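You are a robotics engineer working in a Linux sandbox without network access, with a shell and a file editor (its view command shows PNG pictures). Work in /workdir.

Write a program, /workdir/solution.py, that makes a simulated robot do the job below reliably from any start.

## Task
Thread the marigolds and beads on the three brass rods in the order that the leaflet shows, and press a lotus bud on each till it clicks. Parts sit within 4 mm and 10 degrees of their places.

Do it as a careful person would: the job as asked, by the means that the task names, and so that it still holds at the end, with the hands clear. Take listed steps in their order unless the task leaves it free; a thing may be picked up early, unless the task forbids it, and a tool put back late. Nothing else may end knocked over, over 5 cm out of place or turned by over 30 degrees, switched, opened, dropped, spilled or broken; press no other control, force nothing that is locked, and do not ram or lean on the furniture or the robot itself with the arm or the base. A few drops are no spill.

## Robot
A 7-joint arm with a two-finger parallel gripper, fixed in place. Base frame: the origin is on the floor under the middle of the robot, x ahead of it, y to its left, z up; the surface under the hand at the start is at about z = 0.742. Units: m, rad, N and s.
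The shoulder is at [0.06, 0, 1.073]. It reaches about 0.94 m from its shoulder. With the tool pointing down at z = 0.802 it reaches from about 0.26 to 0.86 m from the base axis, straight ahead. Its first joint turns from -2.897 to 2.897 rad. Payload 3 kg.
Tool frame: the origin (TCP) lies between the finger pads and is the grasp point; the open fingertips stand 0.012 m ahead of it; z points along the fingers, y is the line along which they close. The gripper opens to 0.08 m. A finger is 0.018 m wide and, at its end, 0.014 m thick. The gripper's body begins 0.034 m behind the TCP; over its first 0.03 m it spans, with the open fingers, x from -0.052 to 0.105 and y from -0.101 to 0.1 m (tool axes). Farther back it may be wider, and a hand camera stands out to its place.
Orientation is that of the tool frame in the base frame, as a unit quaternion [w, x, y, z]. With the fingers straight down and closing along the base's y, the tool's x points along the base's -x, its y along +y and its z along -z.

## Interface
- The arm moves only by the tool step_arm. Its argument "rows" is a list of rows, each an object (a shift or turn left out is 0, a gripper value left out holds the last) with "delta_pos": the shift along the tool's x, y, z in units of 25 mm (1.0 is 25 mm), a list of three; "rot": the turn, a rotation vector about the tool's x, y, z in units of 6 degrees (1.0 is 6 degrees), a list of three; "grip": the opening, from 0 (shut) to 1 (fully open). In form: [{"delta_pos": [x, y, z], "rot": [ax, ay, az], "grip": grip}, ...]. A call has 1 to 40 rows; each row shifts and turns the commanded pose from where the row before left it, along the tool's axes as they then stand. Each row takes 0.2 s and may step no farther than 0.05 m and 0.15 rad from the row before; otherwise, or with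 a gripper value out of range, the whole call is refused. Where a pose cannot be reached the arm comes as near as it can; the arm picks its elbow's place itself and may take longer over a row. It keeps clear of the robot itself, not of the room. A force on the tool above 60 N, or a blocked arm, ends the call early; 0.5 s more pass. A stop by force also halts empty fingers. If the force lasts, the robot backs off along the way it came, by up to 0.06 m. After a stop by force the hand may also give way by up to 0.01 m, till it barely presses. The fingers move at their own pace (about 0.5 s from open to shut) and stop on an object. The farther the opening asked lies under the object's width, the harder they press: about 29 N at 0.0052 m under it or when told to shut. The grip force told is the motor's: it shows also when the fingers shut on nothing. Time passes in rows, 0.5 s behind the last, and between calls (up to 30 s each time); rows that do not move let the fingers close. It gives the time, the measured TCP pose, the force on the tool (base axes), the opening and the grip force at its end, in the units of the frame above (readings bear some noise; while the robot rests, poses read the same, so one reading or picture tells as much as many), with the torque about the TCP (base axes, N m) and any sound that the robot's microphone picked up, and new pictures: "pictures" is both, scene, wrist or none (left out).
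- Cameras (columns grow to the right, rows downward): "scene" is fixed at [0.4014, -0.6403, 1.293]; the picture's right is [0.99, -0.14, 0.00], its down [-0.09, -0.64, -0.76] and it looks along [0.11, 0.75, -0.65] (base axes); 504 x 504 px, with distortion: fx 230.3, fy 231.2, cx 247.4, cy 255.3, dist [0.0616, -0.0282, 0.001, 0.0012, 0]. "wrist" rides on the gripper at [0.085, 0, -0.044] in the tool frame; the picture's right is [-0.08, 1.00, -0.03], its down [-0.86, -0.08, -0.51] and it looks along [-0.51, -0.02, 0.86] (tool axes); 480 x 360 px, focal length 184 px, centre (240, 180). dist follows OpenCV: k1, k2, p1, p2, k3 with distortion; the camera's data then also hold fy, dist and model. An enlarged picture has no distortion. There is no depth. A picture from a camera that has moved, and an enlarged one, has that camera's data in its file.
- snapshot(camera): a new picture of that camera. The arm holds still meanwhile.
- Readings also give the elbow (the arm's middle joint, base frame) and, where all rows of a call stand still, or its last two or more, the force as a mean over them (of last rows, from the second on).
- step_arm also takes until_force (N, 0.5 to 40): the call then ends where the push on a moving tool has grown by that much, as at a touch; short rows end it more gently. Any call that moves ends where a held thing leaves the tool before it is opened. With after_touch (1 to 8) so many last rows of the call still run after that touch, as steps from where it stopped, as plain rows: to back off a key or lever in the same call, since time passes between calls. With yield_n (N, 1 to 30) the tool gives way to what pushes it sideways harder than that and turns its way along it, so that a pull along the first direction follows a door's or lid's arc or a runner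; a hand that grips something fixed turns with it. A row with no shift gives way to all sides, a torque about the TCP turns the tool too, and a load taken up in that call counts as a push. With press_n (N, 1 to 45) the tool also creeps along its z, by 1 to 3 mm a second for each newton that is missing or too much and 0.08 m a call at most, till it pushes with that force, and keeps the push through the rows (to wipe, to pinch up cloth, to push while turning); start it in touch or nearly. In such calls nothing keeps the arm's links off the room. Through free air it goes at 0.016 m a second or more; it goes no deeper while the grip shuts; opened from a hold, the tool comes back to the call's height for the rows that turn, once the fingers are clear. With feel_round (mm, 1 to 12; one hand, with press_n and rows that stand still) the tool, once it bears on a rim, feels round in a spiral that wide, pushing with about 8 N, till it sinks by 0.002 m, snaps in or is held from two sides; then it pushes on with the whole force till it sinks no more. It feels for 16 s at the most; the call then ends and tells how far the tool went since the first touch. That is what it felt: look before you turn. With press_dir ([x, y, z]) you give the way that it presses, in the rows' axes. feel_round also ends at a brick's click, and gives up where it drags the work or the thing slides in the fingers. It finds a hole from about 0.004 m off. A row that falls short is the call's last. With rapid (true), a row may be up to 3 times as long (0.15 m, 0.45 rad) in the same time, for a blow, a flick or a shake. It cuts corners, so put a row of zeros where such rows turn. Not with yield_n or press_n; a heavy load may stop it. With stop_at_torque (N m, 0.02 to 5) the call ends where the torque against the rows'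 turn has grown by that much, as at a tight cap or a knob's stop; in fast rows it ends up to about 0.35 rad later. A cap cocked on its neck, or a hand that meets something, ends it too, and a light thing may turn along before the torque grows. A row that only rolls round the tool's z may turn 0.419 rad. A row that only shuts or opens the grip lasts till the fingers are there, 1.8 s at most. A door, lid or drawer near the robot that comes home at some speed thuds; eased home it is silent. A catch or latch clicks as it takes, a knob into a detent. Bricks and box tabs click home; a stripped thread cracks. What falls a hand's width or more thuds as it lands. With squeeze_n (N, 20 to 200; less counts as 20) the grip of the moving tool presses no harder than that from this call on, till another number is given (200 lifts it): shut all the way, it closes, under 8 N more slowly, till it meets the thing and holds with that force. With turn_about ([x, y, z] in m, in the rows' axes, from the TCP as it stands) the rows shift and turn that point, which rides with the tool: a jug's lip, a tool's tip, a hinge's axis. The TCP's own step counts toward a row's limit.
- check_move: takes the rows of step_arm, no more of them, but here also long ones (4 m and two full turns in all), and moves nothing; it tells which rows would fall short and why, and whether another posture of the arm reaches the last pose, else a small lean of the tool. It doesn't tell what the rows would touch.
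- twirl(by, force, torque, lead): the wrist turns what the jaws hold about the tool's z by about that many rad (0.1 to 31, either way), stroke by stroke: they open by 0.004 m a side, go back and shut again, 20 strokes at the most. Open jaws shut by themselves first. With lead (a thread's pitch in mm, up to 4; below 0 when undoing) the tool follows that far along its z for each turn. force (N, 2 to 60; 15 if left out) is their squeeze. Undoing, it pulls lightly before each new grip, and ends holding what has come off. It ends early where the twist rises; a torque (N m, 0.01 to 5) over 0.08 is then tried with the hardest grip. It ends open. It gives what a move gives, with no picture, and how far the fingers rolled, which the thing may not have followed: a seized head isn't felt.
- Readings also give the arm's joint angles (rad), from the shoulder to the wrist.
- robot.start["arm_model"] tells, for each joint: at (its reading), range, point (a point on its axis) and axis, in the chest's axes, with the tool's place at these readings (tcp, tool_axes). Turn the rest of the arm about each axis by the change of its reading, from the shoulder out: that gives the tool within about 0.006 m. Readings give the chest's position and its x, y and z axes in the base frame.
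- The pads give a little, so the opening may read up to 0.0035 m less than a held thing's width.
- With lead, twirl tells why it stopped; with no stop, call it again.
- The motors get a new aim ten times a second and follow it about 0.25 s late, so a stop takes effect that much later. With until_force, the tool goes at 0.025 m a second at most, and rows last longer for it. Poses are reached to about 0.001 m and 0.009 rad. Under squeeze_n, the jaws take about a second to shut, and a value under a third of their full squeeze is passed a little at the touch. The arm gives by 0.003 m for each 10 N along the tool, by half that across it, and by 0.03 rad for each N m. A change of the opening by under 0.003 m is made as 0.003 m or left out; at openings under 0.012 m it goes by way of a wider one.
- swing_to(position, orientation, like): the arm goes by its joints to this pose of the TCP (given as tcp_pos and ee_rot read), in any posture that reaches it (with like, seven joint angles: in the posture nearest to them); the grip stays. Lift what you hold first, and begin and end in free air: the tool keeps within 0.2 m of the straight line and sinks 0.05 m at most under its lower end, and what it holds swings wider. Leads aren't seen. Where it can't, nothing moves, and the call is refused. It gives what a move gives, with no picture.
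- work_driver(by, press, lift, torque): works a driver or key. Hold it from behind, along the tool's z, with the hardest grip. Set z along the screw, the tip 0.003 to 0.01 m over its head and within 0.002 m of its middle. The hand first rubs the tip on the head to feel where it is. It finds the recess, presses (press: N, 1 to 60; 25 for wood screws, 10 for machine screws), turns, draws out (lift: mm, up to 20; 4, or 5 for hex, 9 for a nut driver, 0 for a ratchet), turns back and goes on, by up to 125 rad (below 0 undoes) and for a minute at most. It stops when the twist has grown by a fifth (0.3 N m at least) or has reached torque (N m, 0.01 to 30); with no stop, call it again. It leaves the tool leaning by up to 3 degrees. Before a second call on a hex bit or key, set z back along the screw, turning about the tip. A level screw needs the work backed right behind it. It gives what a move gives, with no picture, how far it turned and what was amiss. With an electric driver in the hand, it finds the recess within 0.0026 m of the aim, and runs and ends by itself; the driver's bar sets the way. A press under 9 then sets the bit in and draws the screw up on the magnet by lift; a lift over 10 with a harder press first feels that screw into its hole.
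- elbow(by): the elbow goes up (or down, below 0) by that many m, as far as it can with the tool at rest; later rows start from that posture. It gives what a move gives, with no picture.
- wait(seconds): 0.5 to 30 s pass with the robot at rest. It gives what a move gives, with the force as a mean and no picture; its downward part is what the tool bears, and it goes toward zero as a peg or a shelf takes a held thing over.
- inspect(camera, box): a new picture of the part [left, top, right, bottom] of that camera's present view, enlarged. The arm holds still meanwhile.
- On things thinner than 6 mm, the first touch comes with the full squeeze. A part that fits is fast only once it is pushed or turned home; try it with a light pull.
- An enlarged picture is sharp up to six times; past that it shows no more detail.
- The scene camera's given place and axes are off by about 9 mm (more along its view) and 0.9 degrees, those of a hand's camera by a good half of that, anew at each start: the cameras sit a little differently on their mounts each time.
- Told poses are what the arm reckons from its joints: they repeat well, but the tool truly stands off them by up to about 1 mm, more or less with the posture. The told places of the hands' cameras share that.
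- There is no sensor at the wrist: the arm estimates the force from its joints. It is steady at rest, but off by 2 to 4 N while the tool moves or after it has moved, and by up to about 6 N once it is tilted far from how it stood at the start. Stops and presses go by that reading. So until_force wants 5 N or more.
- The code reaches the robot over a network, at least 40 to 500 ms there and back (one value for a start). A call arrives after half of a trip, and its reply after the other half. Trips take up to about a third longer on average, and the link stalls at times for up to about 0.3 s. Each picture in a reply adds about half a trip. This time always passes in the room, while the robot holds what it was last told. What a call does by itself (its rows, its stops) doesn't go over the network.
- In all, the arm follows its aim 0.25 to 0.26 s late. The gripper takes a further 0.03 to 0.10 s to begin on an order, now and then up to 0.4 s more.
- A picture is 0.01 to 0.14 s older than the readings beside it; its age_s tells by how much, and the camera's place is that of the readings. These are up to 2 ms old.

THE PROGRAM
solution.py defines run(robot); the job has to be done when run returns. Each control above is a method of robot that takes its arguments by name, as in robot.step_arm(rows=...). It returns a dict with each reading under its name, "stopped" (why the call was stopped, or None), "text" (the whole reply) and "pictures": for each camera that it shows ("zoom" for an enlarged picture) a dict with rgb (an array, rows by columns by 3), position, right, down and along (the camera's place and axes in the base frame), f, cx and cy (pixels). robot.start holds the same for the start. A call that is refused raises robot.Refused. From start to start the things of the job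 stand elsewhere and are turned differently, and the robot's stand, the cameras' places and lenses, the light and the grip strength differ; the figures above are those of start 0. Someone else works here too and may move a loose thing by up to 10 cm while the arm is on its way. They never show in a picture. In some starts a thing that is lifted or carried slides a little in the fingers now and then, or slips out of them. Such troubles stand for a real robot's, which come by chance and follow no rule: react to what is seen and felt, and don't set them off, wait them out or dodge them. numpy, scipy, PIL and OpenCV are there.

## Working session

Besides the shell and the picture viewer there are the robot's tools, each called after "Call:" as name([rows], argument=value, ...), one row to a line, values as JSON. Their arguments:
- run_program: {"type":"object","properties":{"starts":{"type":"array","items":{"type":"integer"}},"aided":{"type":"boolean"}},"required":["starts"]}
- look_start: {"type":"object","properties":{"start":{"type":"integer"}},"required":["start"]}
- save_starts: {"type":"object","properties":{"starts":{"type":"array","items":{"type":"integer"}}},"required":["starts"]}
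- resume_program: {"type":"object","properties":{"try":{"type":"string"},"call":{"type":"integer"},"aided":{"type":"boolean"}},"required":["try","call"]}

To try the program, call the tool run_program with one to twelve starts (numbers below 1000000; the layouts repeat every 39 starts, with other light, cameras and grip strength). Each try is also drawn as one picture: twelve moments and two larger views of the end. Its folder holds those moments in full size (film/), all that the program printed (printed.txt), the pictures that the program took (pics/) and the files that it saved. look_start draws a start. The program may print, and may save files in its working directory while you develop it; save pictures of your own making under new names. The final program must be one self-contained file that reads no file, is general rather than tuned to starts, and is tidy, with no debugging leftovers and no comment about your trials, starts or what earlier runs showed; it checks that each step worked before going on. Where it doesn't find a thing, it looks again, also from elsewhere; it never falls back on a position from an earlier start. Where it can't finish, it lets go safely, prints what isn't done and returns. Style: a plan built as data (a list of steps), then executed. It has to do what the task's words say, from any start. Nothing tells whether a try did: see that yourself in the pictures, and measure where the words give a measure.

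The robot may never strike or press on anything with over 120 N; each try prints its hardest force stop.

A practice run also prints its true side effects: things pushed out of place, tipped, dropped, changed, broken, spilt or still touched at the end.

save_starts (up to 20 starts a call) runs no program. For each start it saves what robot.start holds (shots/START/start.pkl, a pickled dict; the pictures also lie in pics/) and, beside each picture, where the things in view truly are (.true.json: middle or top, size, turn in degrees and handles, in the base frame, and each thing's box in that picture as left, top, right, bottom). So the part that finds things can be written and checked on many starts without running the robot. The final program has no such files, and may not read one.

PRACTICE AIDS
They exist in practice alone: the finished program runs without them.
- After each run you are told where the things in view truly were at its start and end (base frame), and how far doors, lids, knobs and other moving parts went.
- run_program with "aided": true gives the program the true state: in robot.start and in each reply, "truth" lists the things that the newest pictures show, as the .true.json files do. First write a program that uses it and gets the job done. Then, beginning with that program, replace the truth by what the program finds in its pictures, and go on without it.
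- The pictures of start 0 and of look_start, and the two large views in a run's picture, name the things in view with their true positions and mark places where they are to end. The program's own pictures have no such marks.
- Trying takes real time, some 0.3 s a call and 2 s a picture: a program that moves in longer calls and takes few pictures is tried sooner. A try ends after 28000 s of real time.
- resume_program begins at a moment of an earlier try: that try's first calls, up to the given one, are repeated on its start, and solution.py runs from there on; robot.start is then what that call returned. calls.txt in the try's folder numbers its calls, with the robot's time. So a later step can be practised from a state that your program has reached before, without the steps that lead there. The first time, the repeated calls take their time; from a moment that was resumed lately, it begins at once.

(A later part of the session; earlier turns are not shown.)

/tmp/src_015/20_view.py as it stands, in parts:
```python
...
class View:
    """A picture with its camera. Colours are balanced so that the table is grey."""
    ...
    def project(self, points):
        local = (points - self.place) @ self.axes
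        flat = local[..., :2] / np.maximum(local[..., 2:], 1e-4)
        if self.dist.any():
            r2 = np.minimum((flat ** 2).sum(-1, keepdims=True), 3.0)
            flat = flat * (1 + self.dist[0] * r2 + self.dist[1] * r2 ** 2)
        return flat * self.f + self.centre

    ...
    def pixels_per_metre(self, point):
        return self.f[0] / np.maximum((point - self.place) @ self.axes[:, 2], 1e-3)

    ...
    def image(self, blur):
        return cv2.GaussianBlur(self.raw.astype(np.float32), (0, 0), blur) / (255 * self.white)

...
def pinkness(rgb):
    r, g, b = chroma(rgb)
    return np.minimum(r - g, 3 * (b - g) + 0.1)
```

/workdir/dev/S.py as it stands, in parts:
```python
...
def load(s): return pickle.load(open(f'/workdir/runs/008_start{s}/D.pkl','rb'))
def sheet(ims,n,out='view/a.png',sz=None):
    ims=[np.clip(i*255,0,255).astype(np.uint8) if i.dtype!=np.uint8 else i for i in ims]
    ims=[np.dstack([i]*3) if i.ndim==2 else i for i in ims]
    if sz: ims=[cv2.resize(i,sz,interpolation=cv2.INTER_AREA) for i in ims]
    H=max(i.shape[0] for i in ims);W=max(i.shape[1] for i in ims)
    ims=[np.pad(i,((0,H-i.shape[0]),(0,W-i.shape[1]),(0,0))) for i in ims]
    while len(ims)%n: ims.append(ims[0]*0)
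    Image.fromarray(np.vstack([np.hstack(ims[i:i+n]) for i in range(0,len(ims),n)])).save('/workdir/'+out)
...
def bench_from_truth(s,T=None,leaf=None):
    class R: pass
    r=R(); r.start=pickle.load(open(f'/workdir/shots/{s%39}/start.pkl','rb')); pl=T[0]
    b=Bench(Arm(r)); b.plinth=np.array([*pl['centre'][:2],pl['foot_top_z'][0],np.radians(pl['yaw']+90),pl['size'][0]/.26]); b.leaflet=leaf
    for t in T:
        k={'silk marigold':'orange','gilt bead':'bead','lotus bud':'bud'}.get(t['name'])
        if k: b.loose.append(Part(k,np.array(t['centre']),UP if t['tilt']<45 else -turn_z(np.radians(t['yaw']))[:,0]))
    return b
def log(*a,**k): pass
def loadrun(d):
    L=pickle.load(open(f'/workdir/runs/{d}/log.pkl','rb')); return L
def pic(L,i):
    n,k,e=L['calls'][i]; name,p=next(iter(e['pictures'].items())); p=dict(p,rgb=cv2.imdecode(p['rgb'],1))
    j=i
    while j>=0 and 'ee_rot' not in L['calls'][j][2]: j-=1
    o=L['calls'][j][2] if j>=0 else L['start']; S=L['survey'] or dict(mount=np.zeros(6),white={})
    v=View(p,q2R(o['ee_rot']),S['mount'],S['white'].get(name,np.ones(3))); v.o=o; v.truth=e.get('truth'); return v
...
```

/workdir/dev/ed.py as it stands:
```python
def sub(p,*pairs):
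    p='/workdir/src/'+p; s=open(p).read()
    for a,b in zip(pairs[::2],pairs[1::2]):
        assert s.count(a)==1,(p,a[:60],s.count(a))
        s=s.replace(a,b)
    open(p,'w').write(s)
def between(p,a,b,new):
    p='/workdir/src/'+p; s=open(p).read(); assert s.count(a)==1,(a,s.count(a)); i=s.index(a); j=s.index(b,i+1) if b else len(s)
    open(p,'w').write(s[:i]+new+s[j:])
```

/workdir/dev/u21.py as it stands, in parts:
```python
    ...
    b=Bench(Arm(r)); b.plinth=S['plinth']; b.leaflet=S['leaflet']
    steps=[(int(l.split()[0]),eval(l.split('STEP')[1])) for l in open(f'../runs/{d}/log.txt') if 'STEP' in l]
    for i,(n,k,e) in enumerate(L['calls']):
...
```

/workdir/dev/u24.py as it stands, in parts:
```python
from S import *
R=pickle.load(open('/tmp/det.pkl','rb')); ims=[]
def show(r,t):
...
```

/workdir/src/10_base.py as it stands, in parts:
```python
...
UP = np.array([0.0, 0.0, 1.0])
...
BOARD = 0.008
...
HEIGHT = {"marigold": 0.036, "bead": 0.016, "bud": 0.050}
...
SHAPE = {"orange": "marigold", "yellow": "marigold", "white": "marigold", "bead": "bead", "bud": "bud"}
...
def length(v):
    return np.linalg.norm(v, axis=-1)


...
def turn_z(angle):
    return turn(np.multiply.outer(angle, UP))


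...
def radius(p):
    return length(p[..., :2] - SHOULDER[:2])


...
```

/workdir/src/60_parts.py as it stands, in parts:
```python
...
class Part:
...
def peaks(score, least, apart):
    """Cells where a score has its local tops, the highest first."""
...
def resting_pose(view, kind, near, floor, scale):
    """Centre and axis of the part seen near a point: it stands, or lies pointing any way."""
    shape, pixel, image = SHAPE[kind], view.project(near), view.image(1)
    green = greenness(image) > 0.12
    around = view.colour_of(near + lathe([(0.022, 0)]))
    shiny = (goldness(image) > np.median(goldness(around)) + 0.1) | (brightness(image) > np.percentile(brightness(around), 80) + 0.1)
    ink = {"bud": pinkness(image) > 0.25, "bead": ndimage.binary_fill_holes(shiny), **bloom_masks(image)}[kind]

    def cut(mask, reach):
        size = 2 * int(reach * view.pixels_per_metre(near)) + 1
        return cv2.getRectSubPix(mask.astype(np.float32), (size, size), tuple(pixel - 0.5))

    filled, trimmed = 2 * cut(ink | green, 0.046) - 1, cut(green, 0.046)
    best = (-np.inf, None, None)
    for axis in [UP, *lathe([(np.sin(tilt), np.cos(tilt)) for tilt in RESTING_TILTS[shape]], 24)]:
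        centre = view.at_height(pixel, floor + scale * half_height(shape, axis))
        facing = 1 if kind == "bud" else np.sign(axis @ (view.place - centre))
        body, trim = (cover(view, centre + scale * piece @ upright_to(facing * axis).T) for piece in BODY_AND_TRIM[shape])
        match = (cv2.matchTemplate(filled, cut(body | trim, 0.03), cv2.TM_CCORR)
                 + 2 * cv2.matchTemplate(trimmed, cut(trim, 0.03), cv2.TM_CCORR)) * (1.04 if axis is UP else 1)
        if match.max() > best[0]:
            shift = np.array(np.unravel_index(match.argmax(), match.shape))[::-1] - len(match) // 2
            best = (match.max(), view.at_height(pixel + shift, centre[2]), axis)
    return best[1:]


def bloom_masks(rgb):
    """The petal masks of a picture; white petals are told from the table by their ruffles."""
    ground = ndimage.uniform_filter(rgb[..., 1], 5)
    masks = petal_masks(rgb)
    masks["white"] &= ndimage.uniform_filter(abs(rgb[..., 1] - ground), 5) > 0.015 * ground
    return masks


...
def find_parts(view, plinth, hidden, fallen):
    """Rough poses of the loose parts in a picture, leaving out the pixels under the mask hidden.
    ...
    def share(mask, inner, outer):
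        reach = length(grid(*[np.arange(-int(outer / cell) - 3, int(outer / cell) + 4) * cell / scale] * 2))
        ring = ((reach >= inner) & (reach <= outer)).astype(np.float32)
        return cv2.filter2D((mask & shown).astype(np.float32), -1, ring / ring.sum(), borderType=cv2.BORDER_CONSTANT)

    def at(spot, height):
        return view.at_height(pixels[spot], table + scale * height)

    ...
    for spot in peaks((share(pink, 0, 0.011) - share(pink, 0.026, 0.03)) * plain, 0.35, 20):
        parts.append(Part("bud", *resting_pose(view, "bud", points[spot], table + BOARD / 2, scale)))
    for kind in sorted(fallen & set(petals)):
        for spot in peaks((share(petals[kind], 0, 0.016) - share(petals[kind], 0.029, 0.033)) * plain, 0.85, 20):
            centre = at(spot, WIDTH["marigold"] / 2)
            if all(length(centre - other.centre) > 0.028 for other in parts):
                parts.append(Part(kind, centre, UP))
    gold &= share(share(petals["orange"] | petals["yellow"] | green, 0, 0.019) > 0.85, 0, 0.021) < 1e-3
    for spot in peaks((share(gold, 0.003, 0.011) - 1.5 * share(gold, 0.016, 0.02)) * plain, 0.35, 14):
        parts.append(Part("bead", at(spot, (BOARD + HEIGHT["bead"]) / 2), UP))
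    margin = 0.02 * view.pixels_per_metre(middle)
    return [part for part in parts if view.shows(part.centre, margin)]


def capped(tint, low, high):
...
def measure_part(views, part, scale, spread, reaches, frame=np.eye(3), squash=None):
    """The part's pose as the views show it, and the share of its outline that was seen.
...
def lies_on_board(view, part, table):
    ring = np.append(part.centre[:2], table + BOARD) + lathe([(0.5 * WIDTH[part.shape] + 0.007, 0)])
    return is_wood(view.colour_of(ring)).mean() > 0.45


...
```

```bash
cd /workdir; s(){ echo "== $1"; awk -v a=$2 -v b=$3 '$1>=a && $1<=b' runs/017_start$1/log.txt | grep -vE 'tip|eyelet|follow|LOOK|sits' | cut -c1-130; }; s 27 60 141 | grep -vE 'measure|closed|lifted|thread'; s 25 686 926; s 24 730 900 | grep -v confirm; grep -h -E 'measure (bead|orange|yellow|white) 0.004' runs/017_*/log.txt | grep -vE 'tilt (0|180|1|179)$' | cut -c1-130
```

```text
== 27
60 48s confirm orange [0.4868, 0.5913, 0.767] [True]
62 51s confirm orange [0.2712, 0.6396, 0.767] [True]
62 51s survey {} 15
62 51s STEP ('make_room',)
62 51s later [0.3, 0.3, 0.8, 0.6, 0.7, 4.4, 0.5, 4.5, 7.6, 4.2, 1.8, 0.2, 0.1, 1.0, 0.1]
64 56s grasp 0.8 [-50.0, 10.0] 0.676
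80 75s in hand 0.54 [-0.103, 0.3052, 0.2198] [-0.0143, 0.0011, 0.0025] ERR [-0.3, 0.4, -0.5] tilt 0
83 79s engage [0.0, 0.0] [0.8, 0.4, -38.4] 38.5 0.0408
89 86s grasp 1.1 [20.0, -0.0] 0.699
101 103s LOST bead [0.6799, 0.2593, 1.0482]
139 141s confirm yellow [0.4058, 0.74, 0.767] [True]
139 141s survey {} 14
141 146s grasp 1.3 [50.0, 10.0] 0.735
== 25
688 812s confirm white [0.5839, 0.175, 0.7605] [True]
688 812s survey {} 6
690 814s measure white 0.005 0.19 [0.5843, 0.177, 0.7566] [0.0137, 0.0076, 0.9999] ERR [5.3, -11.0, -12.4] tilt 49
690 814s grasp 4.8 [100.0, -30.0] 0.553
694 821s measure white 0.007 0.37 [0.5818, 0.1774, 0.7597] [-0.0112, 0.0042, 0.9999] ERR [2.8, -10.6, -9.3] tilt 49
697 824s measure white 0.004 0.52 [0.5825, 0.1756, 0.7654] [0.017, -0.0248, 0.9995] ERR [3.5, -12.4, -3.6] tilt 49
698 825s closed in [-0.4659, 0.2107, -0.0252]
700 828s lifted 0.043 [0.3677, -0.0, 0.1821] [0.499, 0.0016, -0.8666]
700 828s SLIP white
702 836s thread 0.3 35.0
705 842s LOST white [0.5123, 0.0095, 0.999]
745 873s confirm white [0.6481, 0.2338, 0.763] [True]
745 873s survey {} 6
747 876s measure white 0.005 0.15 [0.6467, 0.2341, 0.7566] [-0.0292, 0.0295, 0.9991] ERR [-0.3, 0.1, -5.4] tilt 90
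747 876s measure white 0.005 0.16 [0.6466, 0.2341, 0.7603] [-0.5434, -0.5174, 0.6611] ERR [-0.4, 0.1, -1.7] tilt 90
747 876s grasp 4.7 [6.0, 22.0] 0.632
751 882s measure white 0.007 0.18 [0.6467, 0.235, 0.7611] [-0.5605, -0.5233, 0.6419] ERR [-0.3, 1.0, -0.9] tilt 90
754 889s measure white 0.005 0.19 [0.6438, 0.2306, 0.7566] [-0.0061, -0.027, 0.9996] ERR [-3.2, -3.4, -5.4] tilt 90
754 889s grasp 3.1 [180.0, 0.0] 0.63
758 894s measure white 0.007 0.12 [0.6448, 0.2334, 0.7568] [-0.0293, 0.0284, 0.9992] ERR [-2.2, -0.6, -5.2] tilt 90
761 903s measure white 0.005 0.22 [0.6446, 0.2321, 0.7566] [-0.0167, 0.0107, 0.9998] ERR [-2.4, -1.9, -5.4] tilt 90
761 903s measure white 0.005 0.28 [0.6481, 0.2341, 0.7603] [0.5365, 0.5373, 0.6507] ERR [1.1, 0.1, -1.7] tilt 90
761 903s grasp 8.7 [1.0, -15.0] 0.632
765 908s measure white 0.007 0.15 [0.6471, 0.2345, 0.7606] [0.5375, 0.535, 0.6518] ERR [0.1, 0.5, -1.4] tilt 90
803 953s confirm white [0.6471, 0.2338, 0.763] [True]
803 953s survey {} 6
805 955s measure white 0.005 0.09 [0.6466, 0.2346, 0.7566] [-0.0298, 0.0228, 0.9993] ERR [-0.4, 0.6, -5.4] tilt 90
805 955s measure white 0.005 0.21 [0.6452, 0.2331, 0.7603] [-0.6654, -0.3695, 0.6486] ERR [-1.8, -0.9, -1.7] tilt 90
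805 955s grasp 3.2 [2.0, 9.0] 0.632
809 960s measure white 0.007 0.09 [0.6462, 0.2353, 0.7603] [-0.6631, -0.361, 0.6557] ERR [-0.8, 1.3, -1.7] tilt 90
812 969s GONE
822 981s confirm white [0.6475, 0.2342, 0.763] [True]
822 981s survey {} 6
824 984s GONE
861 1028s confirm white [0.6474, 0.234, 0.763] [True]
861 1028s survey {} 6
863 1030s measure white 0.005 0.11 [0.6481, 0.2345, 0.7566] [-0.0133, 0.0224, 0.9997] ERR [1.1, 0.5, -5.4] tilt 90
863 1030s measure white 0.005 0.18 [0.6455, 0.2334, 0.7603] [-0.6741, -0.3677, 0.6406] ERR [-1.5, -0.6, -1.7] tilt 90
863 1030s grasp 3.3 [2.0, 9.0] 0.632
867 1035s measure white 0.007 0.12 [0.6451, 0.2351, 0.759] [-0.6783, -0.3812, 0.6282] ERR [-1.9, 1.1, -3.0] tilt 90
870 1043s measure white 0.005 0.17 [0.6437, 0.231, 0.7566] [-0.004, -0.0259, 0.9997] ERR [-3.3, -3.0, -5.4] tilt 90
870 1043s grasp 3.0 [180.0, 0.0] 0.63
874 1048s measure white 0.007 0.13 [0.6441, 0.2336, 0.7568] [-0.021, 0.0242, 0.9995] ERR [-2.9, -0.4, -5.2] tilt 90
877 1057s measure white 0.005 0.09 [0.649, 0.2303, 0.7566] [0.0055, -0.0262, 0.9996] ERR [2.0, -3.7, -5.4] tilt 90
877 1057s measure white 0.005 0.26 [0.6479, 0.2335, 0.7603] [0.3783, 0.6588, 0.6503] ERR [0.9, -0.5, -1.7] tilt 90
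877 1057s grasp 13.9 [9.0, -17.0] 0.632
881 1062s measure white 0.007 0.21 [0.6481, 0.234, 0.7612] [0.3783, 0.658, 0.6511] ERR [1.1, -0.0, -0.8] tilt 90
919 1106s confirm white [0.6469, 0.2345, 0.763] [True]
919 1106s survey {} 6
921 1108s measure white 0.005 0.15 [0.6487, 0.232, 0.7566] [0.0148, -0.0207, 0.9997] ERR [1.7, -2.0, -5.4] tilt 90
921 1108s measure white 0.005 0.22 [0.6457, 0.2332, 0.7603] [-0.6761, -0.3769, 0.6332] ERR [-1.3, -0.8, -1.7] tilt 90
921 1108s grasp 3.2 [2.0, 9.0] 0.632
925 1113s measure white 0.007 0.17 [0.6468, 0.2352, 0.761] [-0.669, -0.3705, 0.6443] ERR [-0.2, 1.2, -1.0] tilt 90
== 24
734 747s survey {'bead': 2} 8
736 752s measure bead 0.005 0.39 [0.7265, 0.2254, 0.7481] [-0.0032, 0.0147, 0.9999]
736 752s measure bead 0.005 0.79 [0.7275, 0.2257, 0.7515] [-0.2288, 0.973, 0.0312]
736 752s grasp inf [82.0, -48.0] 0.705
802 816s survey {'bead': 2} 8
870 880s survey {'bead': 2} 8
870 880s SHIFT bud [0.7409, 0.1391, 0.7689]
872 882s measure bud 0.005 0.46 [0.7368, 0.1361, 0.773] [0.0073, 0.0061, 1.0]
872 882s grasp 0.4 [-30.0, -0.0] 0.69
876 886s measure bud 0.007 0.89 [0.7366, 0.1364, 0.7725] [-0.0007, -0.0058, 1.0]
879 889s measure bud 0.004 0.85 [0.7366, 0.1363, 0.7725] [-0.0018, -0.0081, 1.0]
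880 890s closed in [-0.3803, -0.0131, 0.4913]
882 892s lifted 0.027 [-0.3546, 0.0, 0.4926] [-0.0043, -0.0013, -1.0]
2156 2631s measure bead 0.004 0.73 [0.7434, 0.1313, 0.7658] [0.8902, 0.455, 0.0238] ERR [-0.6, -1.7, 1.8] tilt 90
2679 3271s measure yellow 0.004 0.6 [0.6069, 0.5506, 0.7699] [0.7698, 0.1355, 0.6238] ERR [0.9, -1.4, 2.9] tilt 131
2889 3531s measure white 0.004 0.71 [0.363, 0.538, 0.7762] [-0.7464, -0.0457, 0.664] ERR [0.0, -1.0, 1.2] tilt 131
3192 3899s measure white 0.004 0.23 [0.4639, 0.5767, 0.7762] [0.5103, 0.6153, 0.6009] ERR [-0.1, -2.3, 1.2] tilt 49
3202 3915s measure white 0.004 0.75 [0.4642, 0.5784, 0.7768] [0.4751, 0.61, 0.6341] ERR [0.2, -0.6, 1.8] tilt 49
3377 4131s measure white 0.004 0.68 [0.4492, 0.5315, 0.7766] [-0.0553, -0.7728, 0.6323] ERR [0.2, -0.5, 1.6] tilt 49
284 326s measure bead 0.004 0.67 [0.2674, -0.2605, 0.7493] [0.6692, 0.7428, -0.0191] ERR [1.4, 0.5, 0.3] tilt 90
470 547s measure bead 0.004 0.86 [0.4159, -0.3288, 0.7467] [0.009, 0.0093, 0.9999]
525 622s measure bead 0.004 0.71 [0.2839, -0.24, 0.7492] [0.6899, 0.7236, -0.0209] ERR [0.9, 1.0, 0.2] tilt 90
607 719s measure yellow 0.004 0.6 [0.3699, 0.1361, 0.7614] [-0.2297, -0.7379, 0.6346] ERR [-2.1, 0.1, 0.4] tilt 131
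697 824s measure white 0.004 0.52 [0.5825, 0.1756, 0.7654] [0.017, -0.0248, 0.9995] ERR [3.5, -12.4, -3.6] tilt 49
258 274s measure orange 0.004 0.57 [0.4617, 0.5406, 0.7735] [0.524, -0.5942, 0.6102] ERR [-3.3, 2.6, -1.5] tilt 131
461 513s measure bead 0.004 0.87 [0.7663, 0.2147, 0.7621] [-0.003, 0.0073, 1.0]
798 903s measure yellow 0.004 0.57 [0.4773, 0.5753, 0.7754] [-0.5923, 0.5607, 0.5786] ERR [0.3, 0.3, 0.4] tilt 131
880 994s measure yellow 0.004 0.76 [0.5021, 0.6159, 0.7761] [-0.868, 0.4963, 0.0139] ERR [0.1, -1.1, 0.1] tilt 90
1018 1148s measure white 0.004 0.8 [0.4895, 0.4393, 0.7682] [0.1301, -0.7606, 0.636] ERR [-0.5, -0.7, 1.2] tilt 131
```

```bash
cd /workdir/dev; awk '$1>=86 && $1<=104' ../runs/017_start27/log.txt | cut -c1-200; python - <<'E'
from S import *
L=loadrun('017_start27')
for i in list(range(96,112)):
    nm,k,e=L['calls'][i]
    print(i+1,nm,e.get('clock'),np.round(e.get('tcp_pos',[0]),3),e.get('grip_width'),e.get('grip_force'),e.get('stopped'),[(t['centre'],t['tilt']) for t in e.get('truth',[]) if t['name']=='gilt bead'][:5])
E
ls ../runs/017_start27; sed -n 97,103p ../runs/017_start27/calls.txt | cut -c1-300
```

```text
86 81s sits 0.39 0.93 ERR [-1.1, -0.2, -0.1] tilt 0
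86 81s STEP ('thread', 'bead', 1)
89 86s measure bead 0.005 0.89 [0.7412, 0.1583, 0.7618] [0.0148, -0.0209, 0.9997] ERR [0.2, 0.3, -0.2] tilt 0
89 86s grasp 1.1 [20.0, -0.0] 0.699
93 92s measure bead 0.007 0.93 [0.7405, 0.1583, 0.7621] [0.0048, 0.0027, 1.0] ERR [-0.5, 0.3, 0.1] tilt 0
96 95s measure bead 0.004 0.92 [0.741, 0.1585, 0.7615] [0.0014, 0.0051, 1.0] ERR [-0.0, 0.5, -0.5] tilt 0
97 96s closed in [-0.0543, -0.2716, -0.1368]
99 99s lifted 0.0208 [-0.2, 0.0, 6.3] [0.0, 0.0, -1.0]
99 99s thread 0.1 73.0
101 103s ! swing_to the held thing left the tool; the commanded pose is now the measured one ['heard: thud, thud']
101 103s LOST bead [0.6799, 0.2593, 1.0482]
97 step_arm 96.3 [0.741 0.158 0.768] 0.0358 0.1 None [([0.741, 0.342, 0.754], 0), ([0.924, 0.104, 0.754], 0), ([0.791, 0.077, 0.762], 0), ([0.741, 0.158, 0.762], 0), ([0.732, 0.429, 0.754], 0)]
98 step_arm 98.1 [0.741 0.158 0.768] 0.0208 16.2 None [([0.741, 0.342, 0.754], 0), ([0.924, 0.104, 0.754], 0), ([0.791, 0.077, 0.762], 0), ([0.741, 0.158, 0.762], 0), ([0.732, 0.429, 0.754], 0)]
99 step_arm 99.3 [0.74  0.158 0.818] 0.0208 15.6 None [([0.741, 0.342, 0.754], 0), ([0.924, 0.104, 0.754], 0), ([0.791, 0.077, 0.762], 0), ([0.741, 0.158, 0.812], 0), ([0.732, 0.429, 0.754], 0)]
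100 step_arm 101.3 [0.741 0.158 1.046] 0.0208 16.4 None [([0.741, 0.342, 0.754], 0), ([0.924, 0.104, 0.754], 0), ([0.791, 0.077, 0.762], 0), ([0.741, 0.158, 1.04], 0), ([0.732, 0.429, 0.754], 0)]
101 swing_to 102.9 [0.68  0.259 1.048] 0.0066 0.0 the held thing left the tool; the commanded pose is now the measured one [([0.741, 0.342, 0.754], 0), ([0.924, 0.104, 0.754], 0), ([0.791, 0.077, 0.762], 0), ([0.766, 0.215, 0.762], 180), ([0.732, 0.429, 0.754], 0)]
102 step_arm 103.8 [0.683 0.252 1.047] 0.0394 0.0 None [([0.741, 0.342, 0.754], 0), ([0.924, 0.104, 0.754], 0), ([0.791, 0.077, 0.762], 0), ([0.766, 0.215, 0.762], 180), ([0.732, 0.429, 0.754], 0)]
103 swing_to 107.0 [0.171 0.508 1.126] 0.0394 0.1 None [([0.741, 0.342, 0.754], 0), ([0.924, 0.104, 0.754], 0), ([0.791, 0.077, 0.762], 0), ([0.766, 0.215, 0.762], 180), ([0.732, 0.429, 0.754], 0)]
104 inspect None [0] None None None [([0.741, 0.342, 0.754], 0), ([0.924, 0.104, 0.754], 0), ([0.791, 0.077, 0.762], 0), ([0.766, 0.215, 0.762], 180), ([0.732, 0.429, 0.754], 0)]
105 inspect None [0] None None None [([0.741, 0.342, 0.754], 0), ([0.924, 0.104, 0.754], 0), ([0.791, 0.077, 0.762], 0), ([0.766, 0.215, 0.762], 180), ([0.732, 0.429, 0.754], 0)]
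106 inspect None [0] None None None [([0.741, 0.342, 0.754], 0), ([0.924, 0.104, 0.754], 0), ([0.791, 0.077, 0.762], 0), ([0.766, 0.215, 0.762], 180), ([0.732, 0.429, 0.754], 0)]
107 swing_to 109.2 [0.361 0.424 1.126] 0.0394 0.1 None [([0.741, 0.342, 0.754], 0), ([0.924, 0.104, 0.754], 0), ([0.791, 0.077, 0.762], 0), ([0.766, 0.215, 0.762], 180), ([0.732, 0.429, 0.754], 0)]
108 inspect None [0] None None None [([0.741, 0.342, 0.754], 0), ([0.924, 0.104, 0.754], 0), ([0.791, 0.077, 0.762], 0), ([0.766, 0.215, 0.762], 180), ([0.732, 0.429, 0.754], 0)]
109 inspect None [0] None None None [([0.741, 0.342, 0.754], 0), ([0.924, 0.104, 0.754], 0), ([0.791, 0.077, 0.762], 0), ([0.766, 0.215, 0.762], 180), ([0.732, 0.429, 0.754], 0)]
110 inspect None [0] None None None [([0.741, 0.342, 0.754], 0), ([0.924, 0.104, 0.754], 0), ([0.791, 0.077, 0.762], 0), ([0.766, 0.215, 0.762], 180), ([0.732, 0.429, 0.754], 0)]
111 swing_to 112.5 [0.501 0.275 1.126] 0.0394 0.0 None [([0.741, 0.342, 0.754], 0), ([0.924, 0.104, 0.754], 0), ([0.791, 0.077, 0.762], 0), ([0.766, 0.215, 0.762], 180), ([0.732, 0.429, 0.754], 0)]
112 inspect None [0] None None None [([0.741, 0.342, 0.754], 0), ([0.924, 0.104, 0.754], 0), ([0.791, 0.077, 0.762], 0), ([0.766, 0.215, 0.762], 180), ([0.732, 0.429, 0.754], 0)]
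calls.txt
film
film.png
log.pkl
log.txt
pics
printed.txt
solution.py
97 96.3 s step_arm
98 98.1 s step_arm
99 99.3 s step_arm
100 101.3 s step_arm
101 102.9 s swing_to
102 103.8 s step_arm
103 107.0 s swing_to
```

```bash
cd /workdir/dev; python - <<'E'
from S import *
L=loadrun('017_start25'); ims=[]
for c in(690,747,754,761):
    v=pic(L,c-1); t=min([t for t in v.truth if t['name']=='silk marigold'],key=lambda t:length(v.project(np.array(t['centre']))-v.size/2)); p=np.array(t['centre'])
    u,w=v.project(p); h=int(.05*v.pixels_per_metre(p)); cut=lambda im:cv2.resize(cv2.getRectSubPix(im,(2*h,2*h),(u,w)),(200,200),interpolation=cv2.INTER_CUBIC)
    ims+=[cut(v.raw),cut(bloom_masks(v.image(1))['white'].astype(np.uint8)*255)]
sheet(ims,8)
# bead highlight feature
R=pickle.load(open('/tmp/det.pkl','rb')); F={0:[],1:[]}
for r in R:
    if r['kind']=='bead':
        im=r['im'].astype(float)[...,:2].mean(-1); yy,xx=np.mgrid[:140,:140]; m=np.hypot(yy-70,xx-70)<13
        F[int(r['err']>.022)].append([im[m].max(),im[m].std(),im[m].std()/im[m].mean()])
for k,f in F.items(): print(k,len(f),np.percentile(f,[0,1,5,50,90,100],axis=0).T.round(2))
E
```

```text
0 540 [[201.5  204.78 220.5  252.   255.   255.  ]
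 [ 39.83  40.73  44.94  53.52  59.54  64.43]
 [  0.24   0.25   0.31   0.39   0.46   0.51]]
1 52 [[ 56.    59.06  70.55 118.5  194.55 231.5 ]
 [  2.39   2.53   3.46   7.92  20.39  38.76]
 [  0.04   0.04   0.06   0.13   0.31   0.41]]
```

View /workdir/view/a.png

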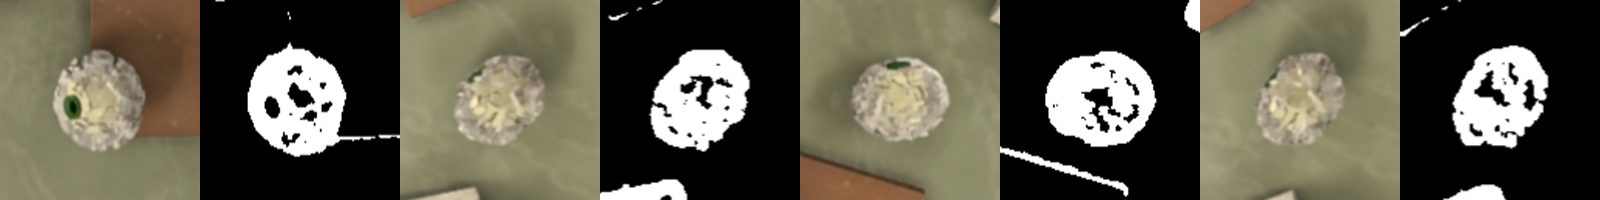

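```bash
cd /workdir/dev; python - <<'E'
from ed import *
sub('60_parts.py','''    ink = {"bud": pinkness(image) > 0.25, "bead": ndimage.binary_fill_holes(shiny), **bloom_masks(image)}[kind]
''','''    ink = {"bud": pinkness(image) > 0.25, "bead": shiny, **bloom_masks(image)}[kind] | green
    ink = ndimage.minimum_filter(ndimage.binary_fill_holes(ink), 4 if kind == "white" else 1)
''','2 * cut(ink | green, 0.046)','2 * cut(ink, 0.046)',
'''        return cv2.filter2D((mask & shown).astype''','''        return cv2.filter2D((mask * shown).astype''',
'''    for spot in peaks((share(gold, 0.003, 0.011) - 1.5 * share(gold, 0.016, 0.02)) * plain, 0.35, 14):
        parts.append(Part("bead", at(spot, (BOARD + HEIGHT["bead"]) / 2), UP))
''','''    for spot in peaks((share(gold, 0.003, 0.011) - 1.5 * share(gold, 0.016, 0.02)) * plain, 0.35, 14):
        glint = rgb[length(points - points[spot]) < 0.0095][:, :2].mean(1).std()
        GL.append(glint)  #DEV
        if glint > 0.085:
            parts.append(Part("bead", at(spot, (BOARD + HEIGHT["bead"]) / 2), UP))
''')
E
cat > u27.py <<'E'
import S
from S import *
S.GL=GL=[]
for d,cs in(('017_start25',(690,747,754,761,805,863,870,877)),):
    L=loadrun(d); pl=L['survey']['plinth']
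    for c in cs:
        v=pic(L,c-1); t=min([t for t in v.truth if t['name']=='silk marigold'],key=lambda t:length(v.project(np.array(t['centre']))-v.size/2)); p=np.array(t['centre'])
        q=Part('white',*resting_pose(v,'white',p+[.004,0,0],p[2]-.022,pl[4])); m,seen=measure_part([v],q,pl[4],[.004,.004,.0001,.05,.05,.05],(.005,.002))
        print(c,t['tilt'],q.axis.round(2),((q.centre-p)*1000).round(1),round(seen,2))
D=pickle.load(open('/tmp/looks.pkl','rb')); n=[0,0]
for d,i,vd,h,pl in D[::3]:
    v=View.__new__(View); v.__dict__=vd
    for p in find_parts(v,pl,h,set()):
        if p.kind=='bead' and radius(p.centre)<.98: n[int(min([9]+[length(p.centre-t['centre']) for t in v.truth if t['name']=='gilt bead'])>.022)]+=1
print(n,np.sort(GL).round(2)[:60])
E
python u27.py; sed -i '/GL.append/d' ../src/60_parts.py
```

```text
690 49 [ 0.2  -0.73  0.65] [ 2.6 -0.4 -0.4] 0.52
747 90 [0.71 0.71 0.  ] [0.2 0.3 2.3] 0.47
754 90 [0. 0. 1.] [-1.1 -1.4 -4.2] 0.18
761 90 [0.71 0.71 0.  ] [-1.2  1.2  2.3] 0.39
805 90 [0.38 0.66 0.65] [ 1.   0.9 -0.4] 0.28
863 90 [0.71 0.71 0.  ] [-0.5  0.4  2.3] 0.47
870 90 [0. 0. 1.] [-1.2 -1.  -4.2] 0.19
877 90 [0.87 0.5  0.  ] [-0.8  0.5  2.3] 0.33
[197, 1] [0.01 0.01 0.02 0.02 0.02 0.03 0.03 0.03 0.03 0.03 0.03 0.03 0.03 0.04 0.04 0.04 0.04 0.04 0.04 0.04 0.04 0.04 0.04 0.04 0.04 0.05 0.05 0.05 0.05 0.05 0.05
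 0.05 0.05 0.05 0.05 0.05 0.05 0.05 0.05 0.05 0.05 0.05 0.05 0.05 0.06 0.06 0.06 0.06 0.06 0.06 0.06 0.06 0.06 0.06 0.07 0.07 0.07 0.07 0.07 0.07]
```

```bash
cd /workdir/dev; python - <<'E'
from ed import *
sub('60_parts.py','''2 * cut(ink, 0.046) - 1, cut(green, 0.046)''','''2 * cut(ink, 0.046) - 1, 3 * cut(green, 0.046) - (kind != "bud")''','+ 2 * cv2.matchTemplate','+ cv2.matchTemplate',
'''            parts.append(Part("bead", at(spot, (BOARD + HEIGHT["bead"]) / 2), UP))
''','''            parts.append(Part("bead", at(spot, (BOARD + HEIGHT["bead"]) / 2), UP))
            parts[-1].gl=glint #GL
''')
E
cat > u27.py <<'E'
from S import *
from multiprocessing import Pool
cv2.setNumThreads(1)
for d,cs in(('017_start25',(690,747,754,761,805,863,870,877)),):
    L=loadrun(d); pl=L['survey']['plinth']
    for c in cs:
        v=pic(L,c-1); t=min([t for t in v.truth if t['name']=='silk marigold'],key=lambda t:length(v.project(np.array(t['centre']))-v.size/2)); p=np.array(t['centre'])
        q=Part('white',*resting_pose(v,'white',p+[.004,0,0],p[2]-.022,pl[4])); m,seen=measure_part([v],q,pl[4],[.004,.004,.0001,.05,.05,.05],(.005,.002))
        print(c,t['tilt'],q.axis.round(2),((q.centre-p)*1000).round(1),round(seen,2))
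D=pickle.load(open('/tmp/looks.pkl','rb'))
def one(k):
    d,i,vd,h,pl=D[k]; v=View.__new__(View); v.__dict__=vd; out=[]
    for p in find_parts(v,pl,h,set()):
        T=[t for t in v.truth if t['name'] in('silk marigold','gilt bead','lotus bud') and p.shape in t['name']]
        t=min(T,key=lambda t:length(p.centre-t['centre'])) if T else dict(centre=[9,9,9],tilt=0)
        if radius(p.centre)>.98: continue
        near=length(v.project(p.centre)-v.size/2)<70 or 8<t['tilt']<172
        c,a=resting_pose(v,p.kind,p.centre,pl[2]+BOARD*lies_on_board(v,p,pl[2]),pl[4]) if near else (p.centre,p.axis)
        out.append(dict(d=d,i=i,kind=p.kind,err=length(p.centre-t['centre']),tilt=min(t['tilt'],180-t['tilt']),est=np.degrees(np.arccos(a[2])),gl=getattr(p,'gl',0)))
    return out
with Pool(2) as P: R=sum(P.map(one,range(len(D))),[])
print('glint',np.percentile([r['gl'] for r in R if r['kind']=='bead' and r['err']<.022],[0,1,5,50]),[round(r['gl'],2) for r in R if r['kind']=='bead' and r['err']>.022])
print(Counter((r['kind'],r['tilt']>8,abs(r['est']-r['tilt'])>12) for r in R if r['err']<.022))
print([(r['d'],r['i'],r['kind'],r['tilt']) for r in R if r['err']<.022 and abs(r['est']-r['tilt'])>12])
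E
python u27.py | sed 's/np.True_/T/g;s/np.False_/F/g;s/np.float..//g'; sed -i '/#GL/d' ../src/60_parts.py
```

```text
690 49 [ 0.2  -0.73  0.65] [ 1.9 -0.6 -0.4] 0.49
747 90 [0.71 0.71 0.  ] [0.2 0.3 2.3] 0.47
754 90 [0.87 0.5  0.  ] [ 1.1 -0.2  2.3] 0.64
761 90 [0.71 0.71 0.  ] [-1.2  1.2  2.3] 0.39
805 90 [0.71 0.71 0.  ] [-0.6  0.3  2.3] 0.46
863 90 [0.71 0.71 0.  ] [-0.5  0.4  2.3] 0.47
870 90 [0.87 0.5  0.  ] [1.1 0.1 2.3] 0.53
877 90 [0.87 0.5  0.  ] [-0.8  0.5  2.3] 0.33
glint [0.1225 0.1376 0.1548 0.1816] [(0.09), (0.1), (0.12)]
Counter({('bead', False, F): 520, ('yellow', False, F): 313, ('bud', False, F): 313, ('orange', False, F): 291, ('bud', True, F): 147, ('white', False, F): 142, ('bead', True, F): 20, ('orange', True, F): 5, ('bud', True, T): 3})
[('014_start14', 256, 'bud', 65), ('014_start14', 259, 'bud', 65), ('015_start16', 83, 'bud', 90)]
```

```bash
cd /workdir/dev; cat > u28.py <<'E'
from S import *
import os
for d in sorted(sum([glob.glob(f'../runs/{a}_start*') for a in sys.argv[1:]],[])):
    d=os.path.basename(d); L=loadrun(d); prev=None; pos=None; last=-99; pl=L['survey']['plinth']; init=[np.array(c) for k,c,a in L['survey']['loose']]; told=set()
    lines=[l for l in open(f'../runs/{d}/log.txt')]
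    for l in lines:
        if 'GONE' in l and int(l.split()[0])<1300:
            c=int(l.split()[0]); m=[x for x in lines if int(x.split()[0])<c and 'measure' in x and ' 0.005 ' in x][-1]
            was=np.array(eval(m[m.index('['):m.index(']')+1])); kind=m.split()[3]
            T=[t for t in L['calls'][c-1][2]['truth'] if t['name'] in('silk marigold','gilt bead','lotus bud') and SHAPE[kind] in t['name'] and min(length(t['centre']-q) for q in init)>.015 and length((t['centre']-was)[:2])<.13]
            for t in T[:1]:
                loc=lambda p:((p-pl[:3])@turn_z(pl[3]))[:2].round(3)
                print(d,c,c-int(m.split()[0]),kind,loc(was),'->',loc(np.array(t['centre'])),round(length(t['centre']-was),3),'r',radius(was).round(2),radius(np.array(t['centre'])).round(2),'tilt',t['tilt'],'dz',round(t['centre'][2]-was[2],3))
E
python u28.py 014 015 016 017
```

```text
014_start14 282 23 bead [0.082 0.01 ] -> [-0.001 -0.086] 0.139 r 0.73 0.65 tilt 0 dz 0.058
014_start14 304 45 bead [0.082 0.01 ] -> [-0.001 -0.086] 0.139 r 0.73 0.65 tilt 0 dz 0.058
014_start14 326 67 bead [0.082 0.01 ] -> [-0.001 -0.086] 0.139 r 0.73 0.65 tilt 0 dz 0.058
014_start14 348 89 bead [0.082 0.01 ] -> [-0.001 -0.086] 0.139 r 0.73 0.65 tilt 0 dz 0.058
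014_start14 370 111 bead [0.082 0.01 ] -> [-0.001 -0.086] 0.139 r 0.73 0.65 tilt 0 dz 0.058
014_start14 392 133 bead [0.082 0.01 ] -> [-0.001 -0.086] 0.139 r 0.73 0.65 tilt 0 dz 0.058
014_start14 414 155 bead [0.082 0.01 ] -> [-0.001 -0.086] 0.139 r 0.73 0.65 tilt 0 dz 0.058
015_start13 267 7 yellow [0.008 0.208] -> [-0.001  0.092] 0.136 r 0.47 0.46 tilt 0 dz 0.07
015_start20 431 7 bud [ 0.202 -0.159] -> [ 0.159 -0.085] 0.086 r 0.75 0.69 tilt 90 dz -0.001
015_start23 321 7 white [0.032 0.256] -> [-0.02   0.309] 0.074 r 0.65 0.62 tilt 0 dz 0.001
016_start25 224 21 orange [0.081 0.266] -> [0.085 0.25 ] 0.016 r 0.58 0.58 tilt 0 dz -0.0
017_start14 1195 7 yellow [-0.281  0.32 ] -> [-0.301  0.274] 0.05 r 0.53 0.48 tilt 0 dz 0.0
017_start25 812 7 white [0.155 0.207] -> [0.157 0.208] 0.003 r 0.63 0.63 tilt 90 dz 0.002
017_start25 824 19 white [0.155 0.207] -> [0.157 0.208] 0.003 r 0.63 0.63 tilt 90 dz 0.002
```

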